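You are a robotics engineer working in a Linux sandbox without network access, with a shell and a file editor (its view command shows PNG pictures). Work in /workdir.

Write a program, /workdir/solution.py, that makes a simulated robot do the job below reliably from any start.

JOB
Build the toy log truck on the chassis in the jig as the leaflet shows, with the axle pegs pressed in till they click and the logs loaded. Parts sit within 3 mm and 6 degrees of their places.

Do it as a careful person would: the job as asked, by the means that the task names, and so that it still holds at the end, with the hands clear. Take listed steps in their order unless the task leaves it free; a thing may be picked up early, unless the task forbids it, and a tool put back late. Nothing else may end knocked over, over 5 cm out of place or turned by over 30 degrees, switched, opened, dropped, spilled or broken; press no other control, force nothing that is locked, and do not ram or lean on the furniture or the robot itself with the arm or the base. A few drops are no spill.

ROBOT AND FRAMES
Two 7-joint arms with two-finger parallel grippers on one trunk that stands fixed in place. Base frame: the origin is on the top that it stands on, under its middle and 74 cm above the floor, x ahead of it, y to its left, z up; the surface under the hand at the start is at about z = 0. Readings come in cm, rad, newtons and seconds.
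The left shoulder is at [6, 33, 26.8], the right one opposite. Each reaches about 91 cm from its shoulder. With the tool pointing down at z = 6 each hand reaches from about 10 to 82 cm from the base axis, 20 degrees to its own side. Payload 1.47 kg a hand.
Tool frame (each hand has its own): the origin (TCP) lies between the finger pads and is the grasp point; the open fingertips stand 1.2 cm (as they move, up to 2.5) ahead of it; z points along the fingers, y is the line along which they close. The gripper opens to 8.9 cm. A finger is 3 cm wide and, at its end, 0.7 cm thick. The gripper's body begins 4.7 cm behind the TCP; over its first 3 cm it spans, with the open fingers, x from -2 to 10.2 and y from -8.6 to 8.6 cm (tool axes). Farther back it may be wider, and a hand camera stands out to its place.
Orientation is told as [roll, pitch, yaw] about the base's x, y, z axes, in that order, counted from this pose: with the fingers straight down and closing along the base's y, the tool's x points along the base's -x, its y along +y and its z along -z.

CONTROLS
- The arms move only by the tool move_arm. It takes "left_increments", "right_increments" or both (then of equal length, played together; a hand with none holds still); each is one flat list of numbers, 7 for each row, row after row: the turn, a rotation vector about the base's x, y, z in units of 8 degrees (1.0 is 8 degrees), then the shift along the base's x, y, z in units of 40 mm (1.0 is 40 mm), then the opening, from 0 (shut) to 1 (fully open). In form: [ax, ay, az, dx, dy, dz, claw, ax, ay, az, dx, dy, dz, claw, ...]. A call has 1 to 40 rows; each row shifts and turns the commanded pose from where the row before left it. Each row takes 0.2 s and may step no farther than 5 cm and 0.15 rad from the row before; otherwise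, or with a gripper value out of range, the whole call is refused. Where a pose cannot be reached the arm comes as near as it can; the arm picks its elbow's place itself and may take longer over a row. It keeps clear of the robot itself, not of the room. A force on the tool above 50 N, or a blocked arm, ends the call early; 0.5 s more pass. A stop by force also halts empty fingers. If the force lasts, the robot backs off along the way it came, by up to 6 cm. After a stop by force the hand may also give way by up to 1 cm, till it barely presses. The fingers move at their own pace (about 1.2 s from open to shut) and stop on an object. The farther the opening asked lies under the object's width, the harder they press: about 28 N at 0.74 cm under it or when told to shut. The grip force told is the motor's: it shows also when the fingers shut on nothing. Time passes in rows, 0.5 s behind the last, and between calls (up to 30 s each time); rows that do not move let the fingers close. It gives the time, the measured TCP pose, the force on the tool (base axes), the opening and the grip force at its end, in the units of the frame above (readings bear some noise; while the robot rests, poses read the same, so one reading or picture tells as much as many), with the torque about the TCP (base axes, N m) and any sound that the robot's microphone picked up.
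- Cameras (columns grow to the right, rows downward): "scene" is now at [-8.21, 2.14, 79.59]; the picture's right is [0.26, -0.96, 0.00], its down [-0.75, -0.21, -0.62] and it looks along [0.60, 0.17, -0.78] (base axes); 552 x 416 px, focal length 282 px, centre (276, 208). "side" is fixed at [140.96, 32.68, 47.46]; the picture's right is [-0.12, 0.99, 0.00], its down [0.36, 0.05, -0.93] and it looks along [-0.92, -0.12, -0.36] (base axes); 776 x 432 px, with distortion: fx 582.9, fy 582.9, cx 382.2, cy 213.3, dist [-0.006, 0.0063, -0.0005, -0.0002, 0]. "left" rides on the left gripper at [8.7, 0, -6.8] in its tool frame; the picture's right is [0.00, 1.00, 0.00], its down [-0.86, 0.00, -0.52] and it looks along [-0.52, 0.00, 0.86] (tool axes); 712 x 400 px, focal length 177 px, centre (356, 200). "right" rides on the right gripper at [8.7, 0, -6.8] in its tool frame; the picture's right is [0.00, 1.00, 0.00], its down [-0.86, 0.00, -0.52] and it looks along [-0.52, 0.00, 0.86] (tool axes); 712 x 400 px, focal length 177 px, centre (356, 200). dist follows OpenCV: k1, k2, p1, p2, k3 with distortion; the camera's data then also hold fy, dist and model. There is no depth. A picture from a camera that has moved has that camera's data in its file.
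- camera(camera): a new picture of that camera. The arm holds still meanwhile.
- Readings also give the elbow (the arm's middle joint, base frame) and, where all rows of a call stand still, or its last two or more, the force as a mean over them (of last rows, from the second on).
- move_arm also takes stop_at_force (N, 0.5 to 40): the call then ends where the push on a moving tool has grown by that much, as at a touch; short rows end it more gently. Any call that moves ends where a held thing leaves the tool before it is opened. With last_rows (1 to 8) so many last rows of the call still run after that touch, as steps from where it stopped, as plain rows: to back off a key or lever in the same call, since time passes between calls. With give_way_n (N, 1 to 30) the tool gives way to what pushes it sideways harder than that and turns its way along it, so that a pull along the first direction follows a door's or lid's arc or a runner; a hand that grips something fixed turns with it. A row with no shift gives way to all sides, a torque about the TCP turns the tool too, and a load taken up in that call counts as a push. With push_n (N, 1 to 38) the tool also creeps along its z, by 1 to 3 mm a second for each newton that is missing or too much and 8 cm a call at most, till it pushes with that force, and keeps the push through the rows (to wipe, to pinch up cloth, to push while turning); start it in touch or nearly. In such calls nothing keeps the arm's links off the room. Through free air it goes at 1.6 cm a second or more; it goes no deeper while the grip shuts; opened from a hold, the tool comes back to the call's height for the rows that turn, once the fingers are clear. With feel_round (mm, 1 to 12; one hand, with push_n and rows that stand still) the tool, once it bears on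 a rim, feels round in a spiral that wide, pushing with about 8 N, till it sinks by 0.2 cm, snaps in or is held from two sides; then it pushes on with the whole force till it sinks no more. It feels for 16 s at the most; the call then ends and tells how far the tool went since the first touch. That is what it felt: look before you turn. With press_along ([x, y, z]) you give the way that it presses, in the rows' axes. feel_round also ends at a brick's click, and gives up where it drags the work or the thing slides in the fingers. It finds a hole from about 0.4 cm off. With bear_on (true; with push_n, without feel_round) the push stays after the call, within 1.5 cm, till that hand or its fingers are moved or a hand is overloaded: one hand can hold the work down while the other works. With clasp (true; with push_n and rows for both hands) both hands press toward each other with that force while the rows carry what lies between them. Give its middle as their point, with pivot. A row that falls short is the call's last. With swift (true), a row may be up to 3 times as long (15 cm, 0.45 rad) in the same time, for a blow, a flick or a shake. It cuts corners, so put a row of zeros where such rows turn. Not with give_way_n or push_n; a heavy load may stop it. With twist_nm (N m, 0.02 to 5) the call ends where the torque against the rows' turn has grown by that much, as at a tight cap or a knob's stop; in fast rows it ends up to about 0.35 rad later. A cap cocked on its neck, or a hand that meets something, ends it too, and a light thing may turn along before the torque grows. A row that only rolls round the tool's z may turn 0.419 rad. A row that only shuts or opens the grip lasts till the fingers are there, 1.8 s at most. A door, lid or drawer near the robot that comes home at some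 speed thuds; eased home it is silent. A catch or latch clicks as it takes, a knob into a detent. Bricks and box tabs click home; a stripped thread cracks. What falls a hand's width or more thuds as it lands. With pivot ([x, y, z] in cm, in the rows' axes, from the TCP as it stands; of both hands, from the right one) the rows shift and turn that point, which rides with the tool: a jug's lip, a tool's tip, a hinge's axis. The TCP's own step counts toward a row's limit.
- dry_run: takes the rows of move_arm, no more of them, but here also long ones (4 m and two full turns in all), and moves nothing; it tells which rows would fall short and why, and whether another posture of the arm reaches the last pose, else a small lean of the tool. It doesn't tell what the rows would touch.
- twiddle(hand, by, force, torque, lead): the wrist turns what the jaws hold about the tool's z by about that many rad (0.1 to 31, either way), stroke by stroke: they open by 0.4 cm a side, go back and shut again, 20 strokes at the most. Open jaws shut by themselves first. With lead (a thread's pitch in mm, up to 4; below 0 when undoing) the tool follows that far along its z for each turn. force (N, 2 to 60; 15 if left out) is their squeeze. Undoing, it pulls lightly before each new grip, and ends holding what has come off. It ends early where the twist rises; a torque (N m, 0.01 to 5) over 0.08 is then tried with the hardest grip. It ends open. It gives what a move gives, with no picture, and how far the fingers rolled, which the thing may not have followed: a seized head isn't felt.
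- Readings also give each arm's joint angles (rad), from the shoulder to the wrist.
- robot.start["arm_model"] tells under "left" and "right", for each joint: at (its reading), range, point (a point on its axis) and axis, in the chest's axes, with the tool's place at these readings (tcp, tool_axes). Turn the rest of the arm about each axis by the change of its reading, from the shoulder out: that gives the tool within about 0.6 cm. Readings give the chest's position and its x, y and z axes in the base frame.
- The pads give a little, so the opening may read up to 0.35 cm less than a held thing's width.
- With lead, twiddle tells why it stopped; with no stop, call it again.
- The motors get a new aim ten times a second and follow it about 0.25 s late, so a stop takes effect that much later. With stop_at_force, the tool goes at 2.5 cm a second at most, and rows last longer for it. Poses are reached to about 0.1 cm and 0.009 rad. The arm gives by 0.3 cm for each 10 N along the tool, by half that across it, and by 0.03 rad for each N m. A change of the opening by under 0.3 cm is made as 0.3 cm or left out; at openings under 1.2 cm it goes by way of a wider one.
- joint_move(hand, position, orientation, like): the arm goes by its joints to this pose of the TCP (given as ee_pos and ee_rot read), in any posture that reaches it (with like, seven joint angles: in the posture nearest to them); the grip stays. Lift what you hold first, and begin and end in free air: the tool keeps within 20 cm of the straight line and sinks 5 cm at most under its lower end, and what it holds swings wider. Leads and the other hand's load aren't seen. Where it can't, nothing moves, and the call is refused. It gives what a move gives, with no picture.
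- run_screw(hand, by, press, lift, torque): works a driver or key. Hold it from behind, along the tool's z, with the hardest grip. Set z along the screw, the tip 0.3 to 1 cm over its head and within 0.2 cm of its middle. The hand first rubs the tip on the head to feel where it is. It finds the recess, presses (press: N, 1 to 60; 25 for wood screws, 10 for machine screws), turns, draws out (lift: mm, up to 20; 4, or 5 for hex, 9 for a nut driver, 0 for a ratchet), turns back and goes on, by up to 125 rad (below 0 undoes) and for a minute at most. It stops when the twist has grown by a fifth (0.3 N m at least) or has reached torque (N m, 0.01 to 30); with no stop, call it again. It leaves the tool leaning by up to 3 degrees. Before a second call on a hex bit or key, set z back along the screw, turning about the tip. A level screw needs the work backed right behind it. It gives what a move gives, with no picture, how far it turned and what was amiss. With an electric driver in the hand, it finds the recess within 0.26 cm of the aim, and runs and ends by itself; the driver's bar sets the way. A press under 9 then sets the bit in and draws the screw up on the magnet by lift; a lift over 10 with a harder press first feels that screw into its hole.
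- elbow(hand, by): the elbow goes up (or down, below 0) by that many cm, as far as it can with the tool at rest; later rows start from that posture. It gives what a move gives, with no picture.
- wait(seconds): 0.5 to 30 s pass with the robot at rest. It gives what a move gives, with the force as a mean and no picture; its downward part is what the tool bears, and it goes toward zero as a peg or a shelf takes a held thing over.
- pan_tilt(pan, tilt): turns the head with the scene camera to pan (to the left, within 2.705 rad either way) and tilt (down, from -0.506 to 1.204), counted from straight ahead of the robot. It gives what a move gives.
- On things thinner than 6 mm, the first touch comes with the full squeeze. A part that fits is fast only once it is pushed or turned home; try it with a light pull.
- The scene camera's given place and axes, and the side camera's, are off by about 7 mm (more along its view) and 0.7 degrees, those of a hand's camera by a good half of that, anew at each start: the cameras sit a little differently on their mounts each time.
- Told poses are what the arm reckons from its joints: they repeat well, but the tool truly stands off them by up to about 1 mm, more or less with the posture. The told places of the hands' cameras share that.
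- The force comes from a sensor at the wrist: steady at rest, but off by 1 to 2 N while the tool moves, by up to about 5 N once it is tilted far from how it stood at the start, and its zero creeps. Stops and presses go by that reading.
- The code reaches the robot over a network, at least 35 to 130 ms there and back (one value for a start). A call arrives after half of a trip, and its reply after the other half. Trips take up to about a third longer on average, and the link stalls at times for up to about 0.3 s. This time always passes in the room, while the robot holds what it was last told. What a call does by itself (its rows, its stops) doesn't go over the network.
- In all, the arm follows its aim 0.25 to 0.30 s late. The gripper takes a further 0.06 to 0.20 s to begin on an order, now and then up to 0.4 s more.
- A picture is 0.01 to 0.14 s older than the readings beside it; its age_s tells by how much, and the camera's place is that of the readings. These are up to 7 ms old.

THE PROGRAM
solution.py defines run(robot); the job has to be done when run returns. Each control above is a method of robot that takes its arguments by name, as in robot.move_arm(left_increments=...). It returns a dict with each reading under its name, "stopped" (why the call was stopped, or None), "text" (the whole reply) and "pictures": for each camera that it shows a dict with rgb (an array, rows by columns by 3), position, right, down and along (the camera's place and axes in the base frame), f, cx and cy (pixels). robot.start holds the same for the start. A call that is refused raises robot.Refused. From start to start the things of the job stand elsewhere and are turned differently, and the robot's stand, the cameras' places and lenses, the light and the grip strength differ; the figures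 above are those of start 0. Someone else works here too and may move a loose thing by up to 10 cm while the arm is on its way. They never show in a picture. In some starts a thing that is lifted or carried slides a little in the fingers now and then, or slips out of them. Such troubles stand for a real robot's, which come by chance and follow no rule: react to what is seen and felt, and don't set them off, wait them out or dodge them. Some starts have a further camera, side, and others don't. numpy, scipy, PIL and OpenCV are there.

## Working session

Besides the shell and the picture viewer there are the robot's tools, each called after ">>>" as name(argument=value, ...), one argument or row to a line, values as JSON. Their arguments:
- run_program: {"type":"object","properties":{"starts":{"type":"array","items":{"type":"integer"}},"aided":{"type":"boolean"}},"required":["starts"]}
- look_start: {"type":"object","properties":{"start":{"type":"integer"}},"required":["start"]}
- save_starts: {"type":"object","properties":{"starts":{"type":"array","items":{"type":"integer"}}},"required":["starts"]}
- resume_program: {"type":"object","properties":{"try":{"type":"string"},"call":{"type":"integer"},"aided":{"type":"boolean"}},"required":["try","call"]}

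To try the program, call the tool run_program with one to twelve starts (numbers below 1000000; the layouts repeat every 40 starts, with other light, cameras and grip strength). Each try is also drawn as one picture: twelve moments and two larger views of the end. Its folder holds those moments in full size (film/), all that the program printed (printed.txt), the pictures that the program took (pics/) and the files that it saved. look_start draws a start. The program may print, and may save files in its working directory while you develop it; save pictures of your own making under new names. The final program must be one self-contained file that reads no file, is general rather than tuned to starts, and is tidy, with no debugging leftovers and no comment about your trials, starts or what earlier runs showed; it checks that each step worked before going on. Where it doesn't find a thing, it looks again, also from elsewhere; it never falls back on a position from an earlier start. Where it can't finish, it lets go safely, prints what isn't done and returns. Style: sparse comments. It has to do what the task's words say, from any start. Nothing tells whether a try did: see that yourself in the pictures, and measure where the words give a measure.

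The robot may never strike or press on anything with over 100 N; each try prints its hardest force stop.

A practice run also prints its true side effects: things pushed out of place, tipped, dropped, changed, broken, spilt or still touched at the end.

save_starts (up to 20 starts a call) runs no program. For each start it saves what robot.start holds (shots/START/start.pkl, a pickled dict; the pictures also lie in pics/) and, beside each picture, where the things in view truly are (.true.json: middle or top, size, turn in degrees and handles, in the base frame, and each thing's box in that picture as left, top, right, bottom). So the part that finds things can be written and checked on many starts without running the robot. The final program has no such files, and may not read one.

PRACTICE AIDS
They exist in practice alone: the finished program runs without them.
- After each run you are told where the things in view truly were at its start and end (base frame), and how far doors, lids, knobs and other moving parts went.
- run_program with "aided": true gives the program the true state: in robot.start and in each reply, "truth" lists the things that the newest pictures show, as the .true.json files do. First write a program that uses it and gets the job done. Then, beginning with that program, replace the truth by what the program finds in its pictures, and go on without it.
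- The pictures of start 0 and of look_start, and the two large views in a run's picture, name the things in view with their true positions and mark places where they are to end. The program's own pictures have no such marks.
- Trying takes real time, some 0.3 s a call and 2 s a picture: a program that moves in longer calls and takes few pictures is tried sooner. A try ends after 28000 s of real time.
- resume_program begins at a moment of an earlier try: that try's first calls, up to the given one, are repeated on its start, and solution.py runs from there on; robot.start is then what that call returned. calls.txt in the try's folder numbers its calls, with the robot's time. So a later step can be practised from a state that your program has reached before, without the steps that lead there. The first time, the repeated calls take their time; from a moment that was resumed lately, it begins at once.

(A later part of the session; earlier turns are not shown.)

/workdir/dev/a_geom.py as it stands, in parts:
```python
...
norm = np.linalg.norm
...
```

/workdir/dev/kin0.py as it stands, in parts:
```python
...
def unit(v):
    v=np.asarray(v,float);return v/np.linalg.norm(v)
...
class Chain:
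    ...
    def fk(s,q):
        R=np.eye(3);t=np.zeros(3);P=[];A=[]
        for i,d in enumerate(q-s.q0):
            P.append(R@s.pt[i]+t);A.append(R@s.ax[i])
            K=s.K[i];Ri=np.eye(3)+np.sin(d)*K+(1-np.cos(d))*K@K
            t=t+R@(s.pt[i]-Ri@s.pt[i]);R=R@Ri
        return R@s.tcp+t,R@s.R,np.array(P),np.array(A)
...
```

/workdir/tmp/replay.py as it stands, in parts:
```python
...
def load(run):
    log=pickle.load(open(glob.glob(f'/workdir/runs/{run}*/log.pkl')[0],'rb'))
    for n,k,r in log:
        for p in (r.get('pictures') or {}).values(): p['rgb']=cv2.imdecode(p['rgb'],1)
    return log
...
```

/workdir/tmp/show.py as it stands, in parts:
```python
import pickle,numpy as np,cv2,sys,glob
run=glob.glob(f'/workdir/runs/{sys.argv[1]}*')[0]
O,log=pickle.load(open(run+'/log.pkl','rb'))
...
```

```bash
cd /workdir && cat dev/h_job.py dev/z_debug.py; cat mk.sh tmp/ev.sh tmp/joints.py tmp/held.py tmp/cases.py tmp/replay.py
```

```text
# ---------------------------------------------------------------- handling parts

# How far before its release a part can first touch something, and the push (N) that seats it.
LEAD = {'wheel': 0.5, 'peg': 2.1, 'cab': 1.4, 'stake': 1.15, 'log': 2.4}
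PUSH = {'wheel': 3, 'peg': 7, 'cab': 7, 'stake': 7, 'log': 2}
# A peg is let go with its tip in the chassis, and then pressed home from behind.
PEG_STANDS_OUT = 1.3
NEARBY = [(0, 0), (0, -1), (0, 1), (1, 0), (-1, 0), (0, -2), (0, 2), (1, -1), (-1, 1), (-1, -1), (1, 1),
          (2, 0), (-2, 0), (0, -3), (0, 3)]
SPOTS_AT_HAND = [(0, -11.5), (0, 11.5), (-15, -10), (-15, 10)]
SPOTS_ASIDE = [(-15.5, 0), (-14.5, -29.5), (9, -29.5)]
Plan = collections.namedtuple('Plan', 'cost approach grip width room end')


def standing_out(T, goal):
    """How far a peg that is in line with its hole stands out of it."""
    x, y, out = apply(inv(goal), T[:3, 3])
    return out if np.hypot(x, y) < 0.9 and angle(T[:3, 2], goal[:3, 2]) < 25 and -0.5 < out < 3.6 else np.inf


def release_poses(kind, goal):
    if kind == 'log':
        return [(shifted(goal, h * Z), 3 * h) for h in (0.1, 0.4, 0.7, 1.0, 1.3)]
    return [(shifted(goal, PEG_STANDS_OUT * goal[:3, 2]) if kind == 'peg' else goal, 0)]


def resting_poses(kind, spot):
    turns = {'cab': [(np.eye(3), 0), (about(Y, -90), 8)], 'wheel': [(np.eye(3), 0)]}.get(kind, [(about(Y, 90), 0)])
    options = []
    for (turn, cost), yaw in itertools.product(turns, range(0, 360, 45 if kind == 'cab' else 90)):
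        T = pose((*spot, BOARD), about(Z, yaw) @ turn)
        points = apply(pose(turn=T[:3, :3]), part_points(kind))
        T = shifted(T, -points.mean(0) * (1, 1, 0) - points[:, 2].min() * Z)
        options += [(shifted(T, h * Z), cost + 4 * h + (yaw % 180 != 0)) for h in ((0,) if kind == 'cab' else (0, 0.6))]
    return options


class Hand(Cell):
    """Takes parts and puts them in."""

    def __init__(self, robot):
        super().__init__(robot)
        self.doubt, self.dice = 0.0, np.random.default_rng(0)

    def plan(self, part, options, askew=False):
        """The best way to move a part to one of some poses. If `askew`, the shutting fingers turn it first."""
        held, widths, costs = grips(part.kind)
        pivot = pose(apply(part.pose, PINCHES[part.kind][0][0]))
        starts = [(pivot @ pose(turn=about(Z, turn)) @ inv(pivot) @ part.pose, abs(turn) / 10)
                  for turn in ((-30, -15, 15, 30) if askew else (0,))]
        room, solids = ROOM_TO_TURN if askew else ROOM_TO_TAKE, self.obstacles(part)
        taking = Station(self.arm, part.kind, starts, held, widths, solids, room, part.pose)
        leaving = Station(self.arm, part.kind, options, held, widths, solids, ROOM_TO_LEAVE)
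        found = cheapest([taking, leaving], costs + self.doubt * self.dice.random(len(costs)))
        if found:
            cost, g, (first, last) = found
            return Plan(cost, inv(part.pose) @ taking.poses[first] @ held[g], held[g], widths[g], room, leaving.poses[last])

    def take(self, part, plan):
        arm, kind, start = self.arm, part.kind, part.pose
        arm.opening = min(plan.width + plan.room, FULL_WIDTH)
        tool = start @ plan.approach
        self.travel(shifted(tool, 4.5 * way_out(tool)))
        view = self.look()
        seen, support = self.see(part, start, [view], belief(0.15, 3))
        self.note('pick', part, seen, start, support, view)
        if support < 0.42 or not near(kind, seen, start, 0.4, 7):
            part.lose()
            raise Setback(f'the {kind} is not where it was')
        if part.astray or kind == 'log':
            start = self.see(part, start, [view], belief(0.06, 1) if part.astray else belief((0.01, 0.01, 0.2), 0.2, start))[0]
        tool = start @ plan.approach
        if not self.go([shifted(tool, 2 * way_out(tool)), tool], touch=10) and norm((arm.pose - tool)[:3, 3]) > 0.25:
            raise Setback(f'the fingers met something at the {kind}')
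        arm.settle(tool, 0.1, 1)
        if norm((arm.pose - tool)[:3, 3]) > 0.5:
            arm.longest = min(arm.longest, max(arm.strain(tool)[0] - 0.005, 0.95))
            raise Setback(f'the hand does not get to the {kind}')
        arm.grip(plan.width - 0.9)
        self.width = plan.width
        if not self.holding():
            part.lose()
            raise Setback(f'the fingers did not get hold of the {kind}')
        # The pads centre the part between them and leave it as it lay in their plane.
        self.held = nudged(np.eye(4), offset(inv(arm.pose) @ tool, np.eye(4)) * (1, 0, 1, 0, 1, 0)) @ inv(plan.grip)
        self.load, part.step = part, None

    def way_off(self, part):
        """The shift that frees a part from where it was taken."""
        for kind, goal in STEPS:
            if kind == part.kind == 'peg' and np.isfinite(standing_out(part.pose, goal)):
                return (4.2 - standing_out(part.pose, goal)) * goal[:3, 2]
        return (LEAD[part.kind] + 1.0) * Z

    def check_load(self):
        """Looks how the part sits in the fingers, and tells whether it has slid there."""
        view, part = self.look(), self.load
        T = view.tool @ self.held
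        best, support = self.see(part, T, [view], belief((0.04, 0.05, 0.04), (0.5, 2, 0.5), view.tool))
        self.note('held', part, best, T, support, view)
        loose, most = belief((0.6, 0.03, 0.6), (0.5, 15, 0.5), view.tool), support + 0.1
        starts = itertools.product((0, -0.6, 0.6), (0, 0.6), (0, -12, 12, -28, 28)) if support < 0.55 else [(0, 0, 0)]
        slid = False
        for x, z, pitch in starts:
            guess = view.tool @ pose((x, 0, z + 1.5), about(Y, pitch)) @ pose(-1.5 * Z) @ self.held
            seen, support = self.see(part, T, [view], loose, (6, 3, 1.5), guess)
            if support > most and not near(part.kind, seen, T, 0.15, 2.5):
                best, most, slid = seen, support, True
        if slid:
            self.note('SLID', part, best, T, most, view)
        self.held = inv(view.tool) @ best
        return slid

    def creep(self, tool, back, unloaded, limit):
        """Pushes on in short steps and in line, till the pose, a click or the force limit; tells what is left."""
        arm = self.arm
        for _ in range(30):
            error = offset(tool, arm.pose)[:3]
            left, push = -error @ back, (arm.force - unloaded) @ back
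            self.note('creep', self.load, arm.pose, tool, push, None)
            if left < 0.05 or push > limit or 'snap' in arm.heard or 'click' in arm.heard:
                break
            aside = np.clip(0.7 * (error + left * back), -0.15, 0.15)
            self.go([shifted(arm.target, aside - (0.15 if push > limit - 5 else 0.25) * back)])
        return left

    def put(self, part, end, options):
        """Carries the held part over and seats it, trying round the aim where it does not go in."""
        arm, kind, lead = self.arm, part.kind, LEAD[part.kind]
        back, across = (end[:3, 2], np.array([X, Z])) if kind == 'peg' else (Z, np.array([X, Y]))
        apart = {'wheel': 0.8, 'log': -0.1}.get(kind, 0) * np.sign(round(end[1, 3], 1)) * Y
        self.travel(shifted(end, (lead + 1.3) * back + apart) @ inv(self.held), self.way_off(part))
        clear, tries = lead + 0.25, list(NEARBY)
        for _ in NEARBY:
            if self.check_load():
                station = Station(arm, kind, options, inv(self.held)[None], np.array([self.width]), self.obstacles(),
                                  ROOM_TO_LEAVE)
                found = cheapest([station], np.zeros(1))
                if clear < lead:
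                    self.go([shifted(arm.target, 2.5 * back)], 0.4)
                if not found:
                    raise Setback(f'the {kind} has slid too far in the fingers')
                end, clear, tries = station.poses[found[2][0]], lead + 0.25, list(NEARBY)
                self.travel(shifted(end, (lead + 1.3) * back + apart) @ inv(self.held))
                self.check_load()
            tool = shifted(end, 0.09 * (tries.pop(0) @ across) + apart * (kind == 'log')) @ inv(self.held)
            before = shifted(tool, clear * back)
            self.go([before])
            arm.settle(before, 0.2 if kind == 'log' else np.where(np.abs(back) > 0.5, 0.2, 0.06))
            unloaded, beyond = arm.force, 0.15 * (kind not in ('peg', 'log'))
            self.go([shifted(arm.target, -(clear + beyond) * back)], 0.25, touch=min(PUSH[kind] + 2, 5))
            left = self.creep(shifted(tool, -2 * beyond * back), back, unloaded, PUSH[kind]) - 2 * beyond
            self.note('insert', part, arm.pose @ self.held, end, left, None)
            if left < 0.27:
                return self.let_go(arm.pose @ self.held)
            clear = min(left + 0.45, lead + 0.25) if kind == 'peg' else lead + 0.25
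            self.go([shifted(tool, (clear if clear < lead else lead + 0.8) * back)], 0.5)
        self.go([shifted(tool, (lead + 1.3) * back)], 0.4)
        raise Setback(f'the {kind} does not go in')

    def let_go(self, T):
        arm = self.arm
        self.go([shifted(arm.target, np.clip((arm.pose - arm.target)[:3, 3], -0.5, 0.5) * (norm(arm.force) > 2.5))])
        arm.grip(self.width + ROOM_TO_LEAVE)
        self.load.pose, self.load = T, None
        self.go([shifted(arm.target, s * way_out(arm.target)) for s in (1, 5)])

    def press(self, part, goal):
        """Pushes a started peg home with the side of the shut fingers."""
        arm, out = self.arm, goal[:3, 2]
        tool = pose(goal[:3, 3] + 2.6 * out + (finger_reach(0) - 1.3) * Z, hand_axes(-90))
        arm.grip(0)
        above = shifted(tool, 2.6 * out + 4 * Z)
        if norm((above - arm.target)[:3, 3]) > 8:
            self.travel(above)
        self.go(arm.between(arm.target, above) + [shifted(tool, 2.6 * out)], touch=10)
        unloaded = arm.force
        self.go([shifted(tool, (PEG_STANDS_OUT + 0.1) * out)], 0.3, touch=5)
        left = self.creep(shifted(tool, (PEG_STANDS_OUT + 0.1) * out), out, unloaded, 8)
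        for _ in range(4 if left < 0.3 else 0):
            left = self.creep(shifted(tool, -0.6 * out), out, unloaded, 15)
            part.locked = 'snap' in arm.heard or 'click' in arm.heard
            if part.locked or left < 0.5:
                break
            self.go([shifted(arm.target, -0.15 * out)])
        if part.locked:
            self.go([shifted(arm.target, -0.15 * out)])
        self.note('pressed', part, arm.pose, tool, part.locked, None)
        self.go([shifted(arm.pose, 0.6 * out)], 0.5)
        self.go([shifted(arm.target, 0.5 * out + 5 * Z)])
        arm.grip(4.0)
        if part.locked:
            part.pose = goal
        else:
            part.lose()
            raise Setback('the peg did not click')

    def free_spots(self, part, spots):
        room = Room(self.part_solids(part))
        return sorted(spots, key=lambda spot: -room.gaps(np.array([[*spot, 3.0]]), 5.0, False)[0])

    def put_aside(self, part, spots):
        options = [(T, cost + rank) for rank, spot in enumerate(self.free_spots(part, spots)[:2])
                   for T, cost in resting_poses(part.kind, spot)]
        plans = [self.plan(part, options, askew) for askew in (False, True)[:1 + (part.kind == 'cab')]]
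        if not any(plans):
            raise Setback(f'there is no way to take the {part.kind}')
        plan = min(filter(None, plans), key=lambda plan: plan.cost)
        self.take(part, plan)
        self.set_down(plan.end @ inv(self.held), self.way_off(part))
        part.pose, support = self.see(part, part.pose, self.look_at(part.middle), belief(0.4, 5))
        self.note('aside', part, part.pose, plan.end, support, None)
        if support < 0.62:
            part.lose()
            raise Setback(f'the {part.kind} did not stay where it was put')

    def set_down(self, tool, rise=None):
        self.travel(shifted(tool, 1.5 * Z), rise)
        self.go([shifted(tool, -0.3 * Z)], 0.3, touch=4)
        self.let_go(self.arm.pose @ self.held)

    def unload(self):
        """Lays down whatever is in the hand, as it is held, on a free spot of the board."""
        part, tool = self.load, self.arm.target
        points = apply(tool @ self.held, part_points(part.kind))
        lowest = min(points[:, 2].min(), apply(tool, hand_points(self.width)[0][0])[:, 2].min())
        self.set_down(shifted(tool, [*self.free_spots(part, SPOTS_AT_HAND)[0] - points.mean(0)[:2], BOARD - lowest]))
        part.lose()


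# ---------------------------------------------------------------- the job

ATTEMPTS = 6
# The cost of a plan above which things are rather moved first.
AWKWARD = 14


class Job(Hand):
    def missing(self):
        done = {part.step for part in self.parts}
        return [step for step in range(len(STEPS)) if step not in done]

    def in_the_way(self, part, kind, goal, within):
        shapes = [placed(SHAPES[kind], T) for T in (part.pose, goal, shifted(goal, 5 * goal[:3, 2] * (kind == 'peg')))]
        room = Room(sum(shapes, []))
        return [other for other in self.parts if other is not part and other.astray
                and room.gaps(apply(other.pose, part_points(other.kind)), within, False).min() < within]

    def do(self, step):
        kind, goal = STEPS[step]
        spare = [p for p in self.parts if p.kind == kind and p.step is None and p.pose is not None]
        if not spare:
            raise Setback(f'no {kind} is to be found')
        part = min(spare, key=lambda p: norm((p.pose - goal)[:3, 3]) - 100 * p.astray)
        for other in self.in_the_way(part, kind, goal, 3.0):
            self.put_aside(other, SPOTS_ASIDE)
        if kind != 'peg' or standing_out(part.pose, goal) > PEG_STANDS_OUT + 0.35:
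            options = release_poses(kind, goal)
            for other in self.in_the_way(part, kind, goal, 7.0) + [part] * part.astray + [None]:
                plan = self.plan(part, options)
                if plan and (plan.cost < AWKWARD or other is None):
                    break
                if other is None:
                    raise Setback(f'there is no way to put the {kind} in')
                self.put_aside(other, SPOTS_AT_HAND if other is part else SPOTS_ASIDE)
            self.take(part, plan)
            self.put(part, plan.end, options)
        if kind == 'peg':
            self.press(part, goal)
        view = self.look()
        seen, support = self.see(part, goal, [view], belief(0.15, 3))
        self.note('done', part, seen, goal, support, view)
        part.pose = goal
        if not part.locked and not (support > 0.45 and near(kind, seen, goal, 0.3, 6)):
            part.lose()
            raise Setback(f'the {kind} does not sit in its place')
        part.step = step

    def clear_hand(self):
        arm = self.arm
        if self.load and self.holding():
            self.unload()
        if self.load:
            self.load.lose()
        self.load = None
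        if arm.squeeze > 5:
            arm.grip(arm.width + ROOM_TO_LEAVE)
        if arm.pose[2, 3] < 15:
            arm.move([shifted(arm.target, 3 * way_out(arm.target))], 1.0)
            arm.move([shifted(arm.target, max(16 - arm.pose[2, 3], 0) * Z)])
        arm.opening = FULL_WIDTH

    def take_stock(self, views):
        """Checks that every part is where it is thought to be, and finds those that are not."""
        for part in self.parts:
            if part.pose is not None and not part.locked and not self.is_there(part, views):
                part.lose()
        for part in self.parts:
            if part.pose is None and self.find(part, views) and part.kind != 'peg':
                for step in self.missing():
                    if STEPS[step][0] == part.kind and near(part.kind, part.pose, STEPS[step][1], 0.3, 6):
                        part.pose, part.step = STEPS[step][1], step

    def fresh_pictures(self):
        return [self.robot.camera(camera=name)['pictures'][name] for name in ('scene', 'left', 'right')]

    def build(self):
        """Works through the steps, and takes stock after each setback and at the end."""
        setbacks, pictures = {}, [self.robot.start['pictures'][name] for name in ('scene', 'left', 'right')]
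        self.park_other_arm()
        sure = False
        while not sure or self.missing():
            step = (self.missing() + [len(STEPS)])[0]
            try:
                if not sure:
                    self.clear_hand()
                    pictures, given = None, pictures
                    self.take_stock(self.overview() if self.surveyed else self.survey(given or self.fresh_pictures()))
                    sure = True
                else:
                    self.doubt = 0.7 * setbacks.get(step, 0)
                    self.do(step)
                    sure = bool(self.missing())
            except (Setback, self.robot.Refused) as trouble:
                print(f'Setback: {trouble}')
                self.note('SETBACK ' + str(trouble), None, None, None, 0, None)
                sure, setbacks[step] = False, setbacks.get(step, 0) + 1
                if setbacks[step] >= ATTEMPTS:
                    return

    def finish(self):
        for _ in range(2):
            try:
                self.clear_hand()
                self.arm.move([shifted(self.arm.target, max(25 - self.arm.pose[2, 3], 0) * Z)])
                break
            except (Setback, self.robot.Refused) as trouble:
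                print(f'Setback: {trouble}')
        missing = [STEPS[step][0] for step in self.missing()]
        print('Not in place: ' + ', '.join(f'{missing.count(kind)} x {kind}' for kind in SHAPES if kind in missing)
              if missing else 'The truck is built.')


import pickle, time, traceback, os
np.set_printoptions(precision=2, suppress=True, linewidth=200)
class Logger:
    def __init__(s, robot):
        s.robot=robot; s.start=robot.start; s.Refused=robot.Refused; s.log=[('start',{},s.pack(robot.start))]; s.truth=robot.start.get('truth'); s.t=0
        s.out=open('notes.txt','w')
    def pack(s,r):
        r=dict(r)
        if r.get('pictures'): r['pictures']={k:{**v,'rgb':cv2.imencode('.png',np.array(v['rgb']))[1]} for k,v in r['pictures'].items()}
        return r
    def say(s,*a): print(f'[{len(s.log)-1} {s.t:.0f}s]',*a,file=s.out,flush=True)
    def __getattr__(s,name):
        def call(**k):
            try: r=getattr(s.robot,name)(**k)
            except s.Refused as e:
                s.log.append((name,k,{'refused':str(e)})); s.say('REFUSED',name,e); raise
            s.log.append((name,k,s.pack(r))); s.t=r.get('t',s.t)
            if r.get('truth'): s.truth=r['truth']
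            if name!='camera':
                extra=[l for l in r['text'].split('\n') if l and not l.startswith(('left_','right_','chest','head pan','t:','left joints','stopped in row'))]
                extra=[l for l in extra if not l.startswith(('stops so far','right joints'))]
                if extra: s.say('TEXT',name,*extra)
                if r.get('stopped') and 'as much as was asked' not in r['stopped']: s.say('STOP',r['stopped'])
            return r
        return call
    def save(s): pickle.dump(s.log,open('log.pkl','wb'))
class Debug(Job):
    def note(s,tag,part,T,ref,value,view):
        r=s.robot;a=s.arm
        if T is None: return r.say(tag,f'{value:.2f}')
        d=offset(T,ref)
        r.say(tag,part.kind if part else '-',d[:3],np.degrees(d[3:]).round(1),f'{value:.2f}',*(['F',a.force.round(1),'w',a.width] if view is None else ['jig',offset(inv(s.jig)@a.frame,np.eye(4))[:3],f'{view.support:.2f}']))
    def take(s,part,plan):
        start,grip,width=part.pose,plan.approach,plan.width;T=start@grip;st,tw=s.arm.strain(T);pt=apply(inv(grip),PINCHES[part.kind][0][0])
        s.robot.say('TAKE',part.kind,start[:3,3],f'px {pt[0]:.2f} depth {finger_reach(width)-pt[2]:.2f} head {np.degrees(np.arctan2(T[1,0],T[0,0])):.0f} lean {np.degrees(np.arcsin(T[2,0])):.0f} roll {np.degrees(np.arcsin(T[2,1])):.0f} st {st:.2f} tw {np.degrees(tw):.0f} cost {plan.cost:.1f} w {width} room {plan.room}')
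        super().take(part,plan)
    def calibrate(s,views):
        ok=super().calibrate(views)
        s.robot.say('JIG',s.jig[:3,3].round(2).tolist(),np.degrees(rotvec(s.jig)),'mount',offset(s.mount,np.eye(4))*[1,1,1,57,57,57],np.array([v.support for v in views]),ok)
        return ok
def run(robot):
    r=Logger(robot); t0=time.time()
    try:
        job=Debug(r)
        job.build()
        job.finish()
        r.say('END',job.missing(),job.jig[:3,3].round(2).tolist(),np.degrees(rotvec(job.jig)))
    except Exception: r.say(traceback.format_exc());print(traceback.format_exc()[-200:])
    finally:
        r.say('real',time.time()-t0);r.save()
#!/bin/sh
cd /workdir; cat dev/[a-h]_*.py dev/${1:-z_debug}.py > solution.py; python3 -c "import ast;ast.parse(open('/workdir/solution.py').read())"
#!/bin/sh
# events of a batch: tmp/ev.sh 008
for d in /workdir/runs/$1_start*; do echo "== $(basename $d) inserts: $(grep ' insert ' $d/notes.txt | sed 's/.* insert \(.\)[a-z]* .*\] \([-0-9.]*\) F.*/\1\2/' | awk '{v=substr($0,2)+0; if (v>=0.27) printf "%s ",$0}') $(grep real $d/notes.txt | cut -c1-22)"
grep -E "SLID|SETBACK|STOP|REFUSED|slid|Traceback|Error|TEXT|found|aside" $d/notes.txt | grep -v "heard: snap" | grep -vE "${2:-zzzz}" | sed 's/ jig \[.*//; s/  */ /g; s/(the readings.*//' | cut -c1-130 | awk '{k=$3$4$5$6$7; if (k!=p) print; p=k}' | head -${3:-14}; done
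import sys,pickle,numpy as np
np.set_printoptions(precision=2,suppress=True,linewidth=200)
log=pickle.load(open(f'/workdir/runs/{sys.argv[1]}/log.pkl','rb'))
for i in range(int(sys.argv[2]),int(sys.argv[3])+1):
    n,k,r=log[i]
    if n!='camera' and 'left_ee_pos' in r: print(i,n[:5],len(k.get('left_increments',[]))//7,np.array(r['left_ee_pos']).round(0),np.degrees(r['left_ee_rot']).round(0),'q',np.array(r['left_joint angles']),'elb',np.array(r['left_elbow']).round(0))
"""collect in-hand views from logs by replaying the run's own solution: python3 tmp/held.py RUN... -> /tmp/held_RUN.pkl"""
import sys,glob,pickle,importlib.util,os,io,contextlib,copy
exec(open('/workdir/tmp/replay.py').read())
for run in sys.argv[1:]:
    spec=importlib.util.spec_from_file_location('sol',f'/workdir/runs/{run}/solution.py');S=importlib.util.module_from_spec(spec);spec.loader.exec_module(S)
    log=load(run);r=Replay(log);out=[]
    class J(S.Job):
        def note(s,tag,part,T,ref,value,view):
            if view is not None and part is not None and tag in('held','SLID','pick','done','found'):
                d=dict(vars(view));d['rgb']=r.i
                out.append(dict(tag=tag,call=r.i,kind=part.kind,T=T,ref=ref,value=value,view=d,held=s.held,others=S.JIG+s.scenery(view,part),parts=[(p.kind,p.pose,p is part) for p in s.parts]))
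    try:
        with contextlib.redirect_stdout(io.StringIO()): J(r).build()
    except End as e: print('end',e)
    print(run,r.i,len(log),len(out));pickle.dump(out,open(f'/tmp/held_{run}.pkl','wb'))
exec(open('/workdir/tmp/replay.py').read())
def cases(run):
    log=load(run);out=pickle.load(open(f'/tmp/held_{run}.pkl','rb'))
    for c in out:
        v=View.__new__(View);v.__dict__.update(c['view']);v.rgb=log[c['view']['rgb']][2]['pictures']['left']['rgb'].astype('f4');c['view']=v;c['run']=run
    return out
def show(c,T,s=4,r=55):
    v=c['view'];e=Edges(v,placed(SHAPES[c['kind']],T),c['others'],1.5,1.5,True);p=v.project(apply(T,skin(c['kind'])[2]))[0].astype(int)
    x0,y0=max(p[0]-r,0),max(p[1]-r,0)
    return draw(v,[e],(x0,y0,x0+2*r,y0+2*r),s)
exec(open('/workdir/tmp/lib.py').read())
def load(run):
    log=pickle.load(open(glob.glob(f'/workdir/runs/{run}*/log.pkl')[0],'rb'))
    for n,k,r in log:
        for p in (r.get('pictures') or {}).values(): p['rgb']=cv2.imdecode(p['rgb'],1)
    return log
class End(Exception): pass
class Replay:
    class Refused(Exception): pass
    def __init__(s,log): s.log=log;s.start=log[0][2];s.i=0
    def __getattr__(s,name):
        def call(**k):
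            s.i+=1
            if s.i>=len(s.log) or s.log[s.i][0]!=name: raise End(f'{s.i} {name}')
            if 'refused' in s.log[s.i][2]: raise s.Refused(s.log[s.i][2]['refused'])
            return s.log[s.i][2]
        return call
def survey_views(log,hand='left'):
    "calibrated cell and a view for each picture of that hand, by call number"
    c=Cell(Replay(log));c.jig=rough_jig([View(log[0][2]['pictures'][n]) for n in('scene','left','right')])[1]
    vs={};w=8.87;c.arm.camera=NOM
    for i,(n,k,r) in enumerate(log):
        w=r.get(hand+'_width',w)
        if n=='camera' and hand in r['pictures']: v=View(r['pictures'][hand]);v.width=w;vs[i]=v
    first=list(vs.values())[:5]
    c.jig=c.jig@c.fit_jig(c.locate_view(first[0],c.jig),belief(2,3),(14,8,4,2))[0]
    c.calibrate(first)
    for v in vs.values():
        e,v.support=c.fit_jig(c.locate_view(v,c.jig),belief(.04,.07),(2,1.5));c.locate_view(v,c.jig@e)
    return c,vs
def crop(v,p,r=3.0,s=None,marks=()):
    px,d=v.project(np.array(p,float));h=int(r*v.f[0]/d);s=s or 200/h
    M=np.array([[s,0,200-s*px[0]],[0,s,200-s*px[1]]])
    im=cv2.warpAffine(v.rgb[...,::-1],M,(400,400),flags=cv2.INTER_CUBIC).clip(0,255);im=(255*(im/255)**.7).astype('u1')
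    for m in marks:
        for q in v.project(np.array(m,float))[0]: cv2.circle(im,tuple(((M@[*q,1])*16).astype(int)),12,(0,255,0),-1,cv2.LINE_AA,4)
    return im
```

View /workdir/start0/pics/000_scene.png

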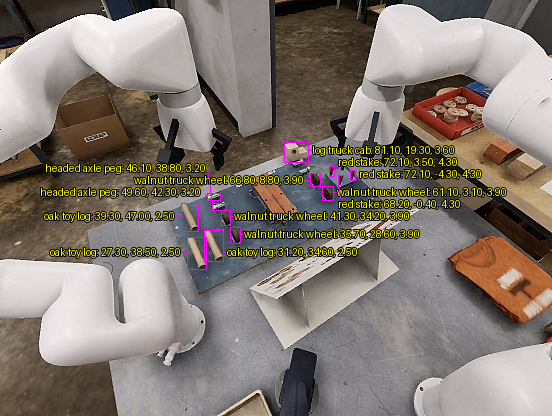

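```bash
cd /workdir && export OMP_NUM_THREADS=1 OPENBLAS_NUM_THREADS=1 && cat dev/kin0.py tmp/lib.py tmp/blind.py && python3 -c "
import pickle,numpy as np
np.set_printoptions(precision=3,suppress=True,linewidth=200)
s=pickle.load(open('shots/0/start.pkl','rb'))
for k,v in s['arm_model']['left'].items(): print(k);print(np.array(v))
"; ls runs
```

```text
import pickle, time
import numpy as np
from scipy.spatial.transform import Rotation as Ro
R0=np.diag([-1.,1,-1])
def unit(v):
    v=np.asarray(v,float);return v/np.linalg.norm(v)
def rot(v): return Ro.from_rotvec(v).as_matrix()
def rvec(R): return Ro.from_matrix(R).as_rotvec()
class Chain:
    def __init__(s,start,hand):
        m=start['arm_model'][hand]
        C=np.array(start['chest axes']).T;c=np.array(start['chest position'])
        s.q0=np.array(m['at']);s.lim=np.array(m['range'])
        s.pt=np.array(m['point'])@C.T+c;s.ax=np.array([unit(a) for a in np.array(m['axis'])@C.T])
        s.tcp=C@m['tcp']+c;s.R=C@np.array(m['tool_axes']).T
        s.K=[np.cross(np.eye(3),a) for a in s.ax]
    def fk(s,q):
        R=np.eye(3);t=np.zeros(3);P=[];A=[]
        for i,d in enumerate(q-s.q0):
            P.append(R@s.pt[i]+t);A.append(R@s.ax[i])
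            K=s.K[i];Ri=np.eye(3)+np.sin(d)*K+(1-np.cos(d))*K@K
            t=t+R@(s.pt[i]-Ri@s.pt[i]);R=R@Ri
        return R@s.tcp+t,R@s.R,np.array(P),np.array(A)
    def ik(s,p,R,q,n=100):
        q=np.array(q,float)
        for _ in range(n):
            p1,R1,P,A=s.fk(q)
            e=np.r_[(p-p1)/30,rvec(R@R1.T)]
            if np.linalg.norm(e)<1e-4: break
            J=np.vstack([np.cross(A,p1-P).T/30,A.T])
            dq=J.T@np.linalg.solve(J@J.T+1e-3*np.eye(6),e)
            q=np.clip(q+dq*min(1,.3/np.abs(dq).max()),s.lim[:,0]+.05,s.lim[:,1]-.05)
        return q,np.linalg.norm(e)
def pose(r,h):
    return np.array(r[h+'_ee_pos']),Ro.from_euler('xyz',r[h+'_ee_rot']).as_matrix()@R0
def eul(R): return [float(a) for a in Ro.from_matrix(R@R0.T).as_euler('xyz')]
def tool(heading,tilt=0):
    "heading: direction of tool +x (deg); tilt>0: fingers lean toward +x"
    h=np.radians(heading);t=np.radians(tilt)
    d=np.array([np.cos(h),np.sin(h),0]);up=np.array([0,0,1.])
    z=-up*np.cos(t)+d*np.sin(t);x=d*np.cos(t)+up*np.sin(t)
    return np.c_[x,np.cross(z,x),z]
def rows(p0,Ra,p1,Rb,g,step=3.,turn=.12):
    w=rvec(Rb@Ra.T);n=int(max(1,np.ceil(np.linalg.norm(p1-p0)/step),np.ceil(np.linalg.norm(w)/turn)))
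    return [float(v) for v in list(w/n/np.radians(8))+list((p1-p0)/n/4)+[g]]*n
import sys,glob,pickle,time
for f in sorted(glob.glob('/workdir/dev/[a-h]_*.py')): exec(compile(open(f).read(),f,'exec'))
np.set_printoptions(precision=3,suppress=True,linewidth=170)
NOM=pose((8.64,0,-6.86),np.array([[0,-.8557,-.5174],[1,0,0],[0,-.5174,.8557]]));NOM[:3,:3]=Rotation.from_matrix(NOM[:3,:3]).as_matrix()
def draw(view,es,box=None,s=3,gam=.7):
    x0,y0,x1,y1=box or (0,0,*view.size)
    im=cv2.resize(view.rgb[y0:y1,x0:x1,::-1].astype('u1'),None,fx=s,fy=s,interpolation=cv2.INTER_CUBIC)
    im=(255*(im/255.)**gam).astype('u1')
    for e in es:
        for p,n,d,w in zip(e.pixels,e.across,e.shift,e.weight):
            a=(p-[x0,y0]+.5)*s-.5;b=a+n*d*s
            if w>.1: cv2.line(im,tuple((a*16).astype(int)),tuple((b*16).astype(int)),(0,255,255),1,cv2.LINE_AA,4)
            cv2.circle(im,tuple((a*16).astype(int)),14,(0,255,0) if w>.1 else (0,0,255),-1,cv2.LINE_AA,4)
    return im
def sheet(ims,cols,name='/workdir/tmp/f.png'):
    h=max(i.shape[0] for i in ims);w=max(i.shape[1] for i in ims)
    ims=[cv2.copyMakeBorder(i,0,h-i.shape[0],0,w-i.shape[1],0) for i in ims]
    while len(ims)%cols: ims.append(ims[0]*0)
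    cv2.imwrite(name,np.vstack([np.hstack(ims[k:k+cols]) for k in range(0,len(ims),cols)]))
"""picture-free run of the job logic: python3 tmp/blind.py LAYOUTS"""
import sys,io,contextlib,time;sys.path.insert(0,'/workdir/tmp')
from fake import *
class V: support=1
class Blind(S.Job):
    def survey(s,p):
        s.jig=s.arm.frame=s.robot.J;s.surveyed=True;s.arm.swing(pose((2,4,33),hand_axes(-90,25)));s.out=[];return s.overview()
    def look(s):
        v=V();v.tool=s.arm.pose;return v
    def true(s,part): return inv(s.jig)@s.robot.parts[s.parts.index(part)][1]
    def see(s,part,T,*a,**k):
        L=s.true(part)
        if part.kind!='cab': L=pose(L[:3,3],turn_onto(T[:3,2],L[:3,2]*np.sign(L[:3,2]@T[:3,2]))@T[:3,:3])
        return L,1
    def is_there(s,p,v): return near(p.kind,s.true(p),p.pose,.3,6)
    def find(s,part,views):
        part.pose=s.true(part);n=len(s.look_at(part.middle));s.out+=[f'views{n}']*(n<3);return True
    def take(s,part,plan):
        start,grip,width=part.pose,plan.approach,plan.width;T=start@grip;st,tw=s.arm.strain(T)
        if part.kind=='cab': s.out.append(f'cab@{len(STEPS)-len(s.missing())}(c{plan.cost:.0f}{"A"*(plan.room>2)} l{angle(T[:3,2],-Z):.0f} s{st:.2f})')
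        s.out+=[f'{part.kind}{plan.cost:.0f}']*int(part.kind!='cab' and plan.cost>9)
        super().take(part,plan)
    def note(s,tag,*a):
        if tag.startswith('SETBACK'): s.out.append(tag)
for i in map(int,sys.argv[1:]):
    hits={}
    def hook(f):
        T=inv(f.J)@f.T['left']
        if T[2,3]>22 or not job.surveyed: return
        st,tw=job.arm.strain(T)
        if st>.99 or abs(tw)>2.9: hits.setdefault(f'strain{job.missing()[0]}',f'{st:.2f},{tw:.1f},{T[:3,3].round()}')
        if f.w['left']<.1: return
        others=[p for p in f.parts if not(f.held and p is f.held[0]) and norm(p[1][:3,3]-f.T['left'][:3,3])>(8 if p[0]=='cab' and job.missing()[:1]==[8] else 5)]
        room=Room(JIG+[x for k,P in others for x in placed(SHAPES[k],inv(f.J)@P)])
        if room.spare([(p,-.05) for p,_ in hand_points(round(f.w['left'],1))],[T],0)<0: hits.setdefault(f'hit{(job.missing()+[16])[0]}',f'{T[:3,3].round(1)},{f.w["left"]:.1f}')
    f=Fake(i,hook);job=Blind(f);t=time.time()
    with contextlib.redirect_stdout(io.StringIO()): job.build();job.finish()
    print(i,job.missing(),f'{f.t:.0f}s',*job.out,*[k+':'+v for k,v in hits.items()],flush=True)
at
[ 0.92  -0.836 -0.504  2.184 -0.37   1.715 -2.631]
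range
[[-3.054  3.054]
 [-2.025  2.059]
 [-3.054  3.054]
 [-0.052  3.159]
 [-3.054  3.054]
 [-1.658  3.107]
 [-3.054  3.054]]
point
[[ 6.   33.    0.  ]
 [ 6.   33.    0.  ]
 [-7.16 50.3  19.65]
 [-3.28 49.38 23.06]
 [26.76 35.81 35.17]
 [26.76 35.81 35.17]
 [33.39 32.08 25.48]]
axis
[[ 0.     0.    -1.   ]
 [ 0.796  0.605  0.   ]
 [ 0.449 -0.591 -0.67 ]
 [ 0.501  0.788 -0.358]
 [-0.864  0.483 -0.145]
 [ 0.488  0.873 -0.001]
 [-0.     0.001  1.   ]]
slides
[False False False False False False False]
tcp
[33.4  32.06 10.5 ]
tool_axes
[[-1.    -0.001 -0.   ]
 [-0.001  1.    -0.001]
 [ 0.    -0.001 -1.   ]]
003_start10
004_start3
005_start9
006_start3
006_start6
007_start12
007_start17
007_start3
007_start6
008_start40
008_start43
008_start44
008_start46
008_start47
008_start51
008_start61
008_start68
```

```bash
cd /workdir && export OMP_NUM_THREADS=1 OPENBLAS_NUM_THREADS=1 && python3 tmp/joints.py 008_start44 0 60
```

```text
0 start 0 [36. 29. 33.] [ 0.  0. -0.] q [ 0.87 -0.71 -0.51  2.28 -0.33  1.51 -2.65] elb [-2. 47. 52.]
1 move_ 0 [36. 29. 32.] [ 0.  0. -0.] q [ 0.87 -0.71 -0.51  2.28 -0.33  1.51 -2.65] elb [-2. 47. 52.]
2 joint 0 [53. 26. 33.] [ -0.  25. 138.] q [-0.24 -0.27  0.24  2.14  0.42  0.97 -0.92] elb [ 3. 31. 56.]
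3 move_ 3 [53. 26. 27.] [ -0.  25. 138.] q [-0.21 -0.23  0.25  2.27  0.46  0.8  -0.98] elb [ 5. 31. 56.]
5 move_ 21 [56. 24. 18.] [  -0.   25. -150.] q [-0.48  0.03  0.74  2.28 -0.6   0.6   1.23] elb [12. 32. 56.]
7 move_ 16 [58. 21. 16.] [ -0. -12. 145.] q [-0.43  0.63  0.91  1.6  -0.54  1.39 -0.01] elb [26. 38. 49.]
9 move_ 15 [55. 26. 17.] [ 0. -0. 60.] q [-1.07  0.6   1.39  1.99 -0.67  1.14 -1.48] elb [19. 46. 50.]
11 move_ 16 [62. 13. 18.] [ -0.  34. 135.] q [-0.84  0.5   1.15  2.14 -0.41  0.28 -0.28] elb [20. 42. 52.]
13 move_ 10 [62. -7. 26.] [ -0.  20. 144.] q [ 0.06  0.65  0.82  1.36 -0.58  1.    0.3 ] elb [26. 28. 48.]
15 move_ 10 [55.  8. 13.] [  0.  20. 144.] q [-0.46  0.35  0.91  2.2  -0.48  0.42  0.16] elb [20. 35. 53.]
17 move_ 17 [60. -6. 12.] [  -0.   -0. -138.] q [ 0.35  0.86  0.45  1.17 -0.36  1.19  1.52] elb [29. 22. 42.]
19 move_ 2 [60. -6.  7.] [  -0.   -0. -138.] q [ 0.34  0.92  0.46  1.21 -0.4   1.1   1.55] elb [30. 22. 41.]
20 move_ 1 [60. -6.  7.] [   0.   -0. -138.] q [ 0.34  0.92  0.46  1.21 -0.4   1.1   1.55] elb [30. 22. 41.]
21 move_ 12 [44. 10.  9.] [  -0.   -0. -135.] q [-0.03  0.17  0.58  2.32 -0.14  0.69  1.44] elb [15. 30. 55.]
22 move_ 6 [44. 10.  7.] [   0.   -0. -135.] q [-0.02  0.21  0.56  2.33 -0.18  0.65  1.47] elb [16. 30. 55.]
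23 move_ 1 [44. 10.  7.] [   0.   -0. -135.] q [-0.02  0.21  0.56  2.33 -0.18  0.65  1.47] elb [16. 30. 55.]
24 move_ 1 [44. 10.  7.] [   0.   -0. -135.] q [-0.02  0.21  0.56  2.33 -0.18  0.65  1.47] elb [16. 30. 55.]
25 move_ 2 [44. 10. 12.] [   0.    0. -135.] q [-0.04  0.08  0.59  2.29 -0.06  0.78  1.38] elb [13. 30. 56.]
26 move_ 17 [46.  9. 26.] [ -0.  20. 149.] q [ 0.14 -0.27  0.38  2.33  0.16  0.72 -0.12] elb [ 3. 32. 56.]
28 move_ 6 [38. 24. 26.] [ -0.  20. 149.] q [ 0.11 -0.79  0.09  2.71  0.23  0.9  -0.47] elb [-11.  34.  51.]
30 move_ 14 [62.  2. 10.] [ -0.   0. 135.] q [ 0.3   0.71  0.28  1.42 -0.21  1.03 -0.16] elb [28. 25. 46.]
32 move_ 2 [62.  2.  6.] [ -0.   0. 135.] q [ 0.31  0.78  0.26  1.45 -0.23  0.95 -0.15] elb [29. 24. 44.]
33 move_ 1 [62.  2.  6.] [ -0.   0. 135.] q [ 0.31  0.78  0.26  1.45 -0.23  0.95 -0.15] elb [29. 24. 44.]
34 move_ 10 [54. 12.  7.] [-15.  -0. 135.] q [ 0.32  0.36  0.17  2.09 -0.5   0.69  0.08] elb [20. 28. 52.]
36 move_ 1 [53. 13.  6.] [-15.  -1. 135.] q [ 0.32  0.36  0.16  2.12 -0.52  0.66  0.1 ] elb [20. 27. 52.]
37 move_ 1 [53. 13.  6.] [-15.  -1. 135.] q [ 0.32  0.36  0.16  2.11 -0.52  0.66  0.1 ] elb [20. 27. 52.]
38 move_ 4 [53. 13.  6.] [-15.  -1. 135.] q [ 0.32  0.38  0.15  2.11 -0.53  0.65  0.11] elb [21. 27. 52.]
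39 move_ 1 [53. 13.  6.] [-15.  -1. 135.] q [ 0.33  0.38  0.15  2.11 -0.54  0.65  0.11] elb [21. 27. 52.]
40 move_ 1 [53. 13.  5.] [-15.  -1. 135.] q [ 0.33  0.38  0.15  2.12 -0.54  0.64  0.11] elb [21. 27. 52.]
41 move_ 1 [53. 13.  5.] [-15.  -1. 135.] q [ 0.33  0.38  0.15  2.12 -0.54  0.64  0.11] elb [21. 27. 52.]
42 move_ 2 [52. 12. 10.] [-15.  -1. 135.] q [ 0.32  0.27  0.2   2.11 -0.46  0.76  0.05] elb [18. 28. 54.]
44 move_ 8 [67.  8. 10.] [ -0.  -0. 135.] q [ 0.23  0.82  0.24  1.24 -0.2   1.11 -0.29] elb [30. 26. 43.]
46 move_ 2 [68.  8.  6.] [ -0.  -0. 135.] q [ 0.24  0.88  0.23  1.26 -0.21  1.02 -0.29] elb [31. 26. 42.]
47 move_ 1 [68.  8.  6.] [ -0.  -0. 135.] q [ 0.24  0.88  0.23  1.26 -0.21  1.02 -0.29] elb [31. 26. 42.]
48 move_ 11 [63. 22.  7.] [ 15.  -0. 135.] q [-0.1   0.7   0.29  1.51  0.02  1.11 -0.65] elb [29. 34. 46.]
50 move_ 1 [63. 23.  6.] [ 15.  -0. 135.] q [-0.12  0.7   0.29  1.55  0.02  1.07 -0.67] elb [29. 34. 46.]
51 move_ 4 [63. 22.  6.] [ 15.  -0. 135.] q [-0.12  0.7   0.29  1.55  0.02  1.07 -0.67] elb [29. 34. 46.]
52 move_ 1 [63. 22.  6.] [ 15.   0. 135.] q [-0.12  0.7   0.29  1.56  0.02  1.06 -0.67] elb [29. 34. 46.]
53 move_ 1 [63. 22.  6.] [ 15.  -0. 135.] q [-0.12  0.7   0.29  1.55  0.02  1.07 -0.67] elb [29. 34. 46.]
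54 move_ 3 [63. 22.  7.] [ 15.  -0. 135.] q [-0.12  0.69  0.29  1.55  0.02  1.09 -0.67] elb [29. 34. 46.]
56 move_ 1 [63. 22.  6.] [ 15.   0. 135.] q [-0.12  0.69  0.3   1.56  0.03  1.06 -0.68] elb [29. 34. 46.]
57 move_ 1 [63. 23.  6.] [ 15.   0. 135.] q [-0.12  0.69  0.3   1.57  0.03  1.06 -0.68] elb [29. 34. 46.]
58 move_ 1 [63. 22.  6.] [ 15.   0. 135.] q [-0.12  0.7   0.29  1.56  0.03  1.07 -0.68] elb [29. 34. 46.]
59 move_ 4 [63. 22.  6.] [ 15.   0. 135.] q [-0.12  0.71  0.29  1.56  0.03  1.05 -0.68] elb [29. 34. 46.]
60 move_ 1 [63. 22.  6.] [ 15.   1. 135.] q [-0.12  0.71  0.29  1.56  0.03  1.05 -0.68] elb [29. 34. 46.]
```

```bash
cd /workdir && export OMP_NUM_THREADS=1 OPENBLAS_NUM_THREADS=1 && cat > tmp/swivel.py <<'E'
import sys,pickle,glob,numpy as np
sys.path.insert(0,'/workdir/dev')
from kin0 import *
import matplotlib; matplotlib.use('Agg'); import matplotlib.pyplot as plt
runs=sorted(glob.glob(f'/workdir/runs/{sys.argv[1]}*'))
fig,ax=plt.subplots(len(runs),1,figsize=(13,1.5*len(runs)),squeeze=False)
for a,d in zip(ax[:,0],runs):
    log=pickle.load(open(d+'/log.pkl','rb'));c=Chain(log[0][2],'left');out=[]
    for i,(n,k,r) in enumerate(log):
        if 'left_joint angles' not in r or n=='camera': continue
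        q=np.array(r['left_joint angles']);p,R,P,A=c.fk(q)
        u=unit(P[5]-P[1]);e=P[3]-P[1];e=unit(e-u*(e@u));up=unit(np.array([0,0,1.])-u*u[2]);side=np.cross(up,u)
        out.append((i,np.degrees(np.arctan2(e@side,e@up)),*np.degrees(q[[3,4,5,6]]),np.linalg.norm(p-r['left_ee_pos'])))
    o=np.array(out);a.plot(o[:,0],o[:,1],'k');a.plot(o[:,0],o[:,3],'g',lw=.7);a.plot(o[:,0],o[:,4],'r',lw=.7);a.plot(o[:,0],o[:,5],'b',lw=.5);a.grid();a.set_ylabel(d[-8:]);a.set_ylim(-180,180)
    print(d[-11:],'fk err',np.percentile(o[:,-1],[50,99]).round(2))
plt.tight_layout();plt.savefig('/workdir/tmp/f.png',dpi=85)
E
python3 tmp/swivel.py 008
```

```text
Traceback (most recent call last):
  File "/workdir/tmp/swivel.py", line 4, in <module>
    import matplotlib; matplotlib.use('Agg'); import matplotlib.pyplot as plt
    ^^^^^^^^^^^^^^^^^
ModuleNotFoundError: No module named 'matplotlib'
```

```bash
cd /workdir && export OMP_NUM_THREADS=1 OPENBLAS_NUM_THREADS=1 && cat > tmp/swivel.py <<'E'
import sys,pickle,glob,numpy as np,cv2
sys.path.insert(0,'/workdir/dev')
from kin0 import *
runs=sorted(glob.glob(f'/workdir/runs/{sys.argv[1]}*'));ims=[]
for d in runs:
    log=pickle.load(open(d+'/log.pkl','rb'));c=Chain(log[0][2],'left');out=[]
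    for i,(n,k,r) in enumerate(log):
        if 'left_joint angles' not in r or n=='camera': continue
        q=np.array(r['left_joint angles']);p,R,P,A=c.fk(q)
        u=unit(P[5]-P[1]);e=P[3]-P[1];e=unit(e-u*(e@u));up=unit(np.array([0,0,1.])-u*u[2]);side=np.cross(up,u)
        out.append((i,np.degrees(np.arctan2(e@side,e@up)),*np.degrees(q[[3,4,5,6]]),np.linalg.norm(p-r['left_ee_pos'])))
    o=np.array(out);im=np.full((130,1100,3),255,'u1')
    for y in(-180,-90,0,90,180): cv2.line(im,(0,int(65-y/3)),(1100,int(65-y/3)),(200,200,200))
    for x in range(0,1100,100): cv2.line(im,(x,0),(x,130),(220,220,220))
    for k,col in((5,(255,180,120)),(3,(0,170,0)),(4,(0,0,255)),(1,(0,0,0))): cv2.polylines(im,[np.c_[o[:,0],65-o[:,k]/3].astype('i4')],False,col,1+(k==1))
    cv2.putText(im,d[-8:],(1000,20),0,.5,(0,0,0));ims.append(im)
    print(d[-11:],'fk err',np.percentile(o[:,-1],[50,99]).round(2),'swivel',np.percentile(o[:,1],[0,5,50,95,100]).round())
cv2.imwrite('/workdir/tmp/f.png',np.vstack(ims))
E
python3 tmp/swivel.py 008
```

```text
008_start40 fk err [0.05 0.14] swivel [-81. -58. -35.  30.  38.]
008_start43 fk err [0.07 0.13] swivel [-43. -34. -23.  17.  39.]
008_start44 fk err [0.06 0.13] swivel [-25.  -7.   3.  20.  36.]
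008_start46 fk err [0.06 0.15] swivel [-27. -25.  15.  34.  62.]
008_start47 fk err [0.07 0.15] swivel [-78. -63. -46.   1.  30.]
008_start51 fk err [0.06 0.15] swivel [-51. -39.  16.  37.  68.]
008_start61 fk err [0.05 0.12] swivel [-92. -47.  -3.  23. 104.]
008_start68 fk err [0.06 0.16] swivel [-58. -49.  13.  44.  51.]
```

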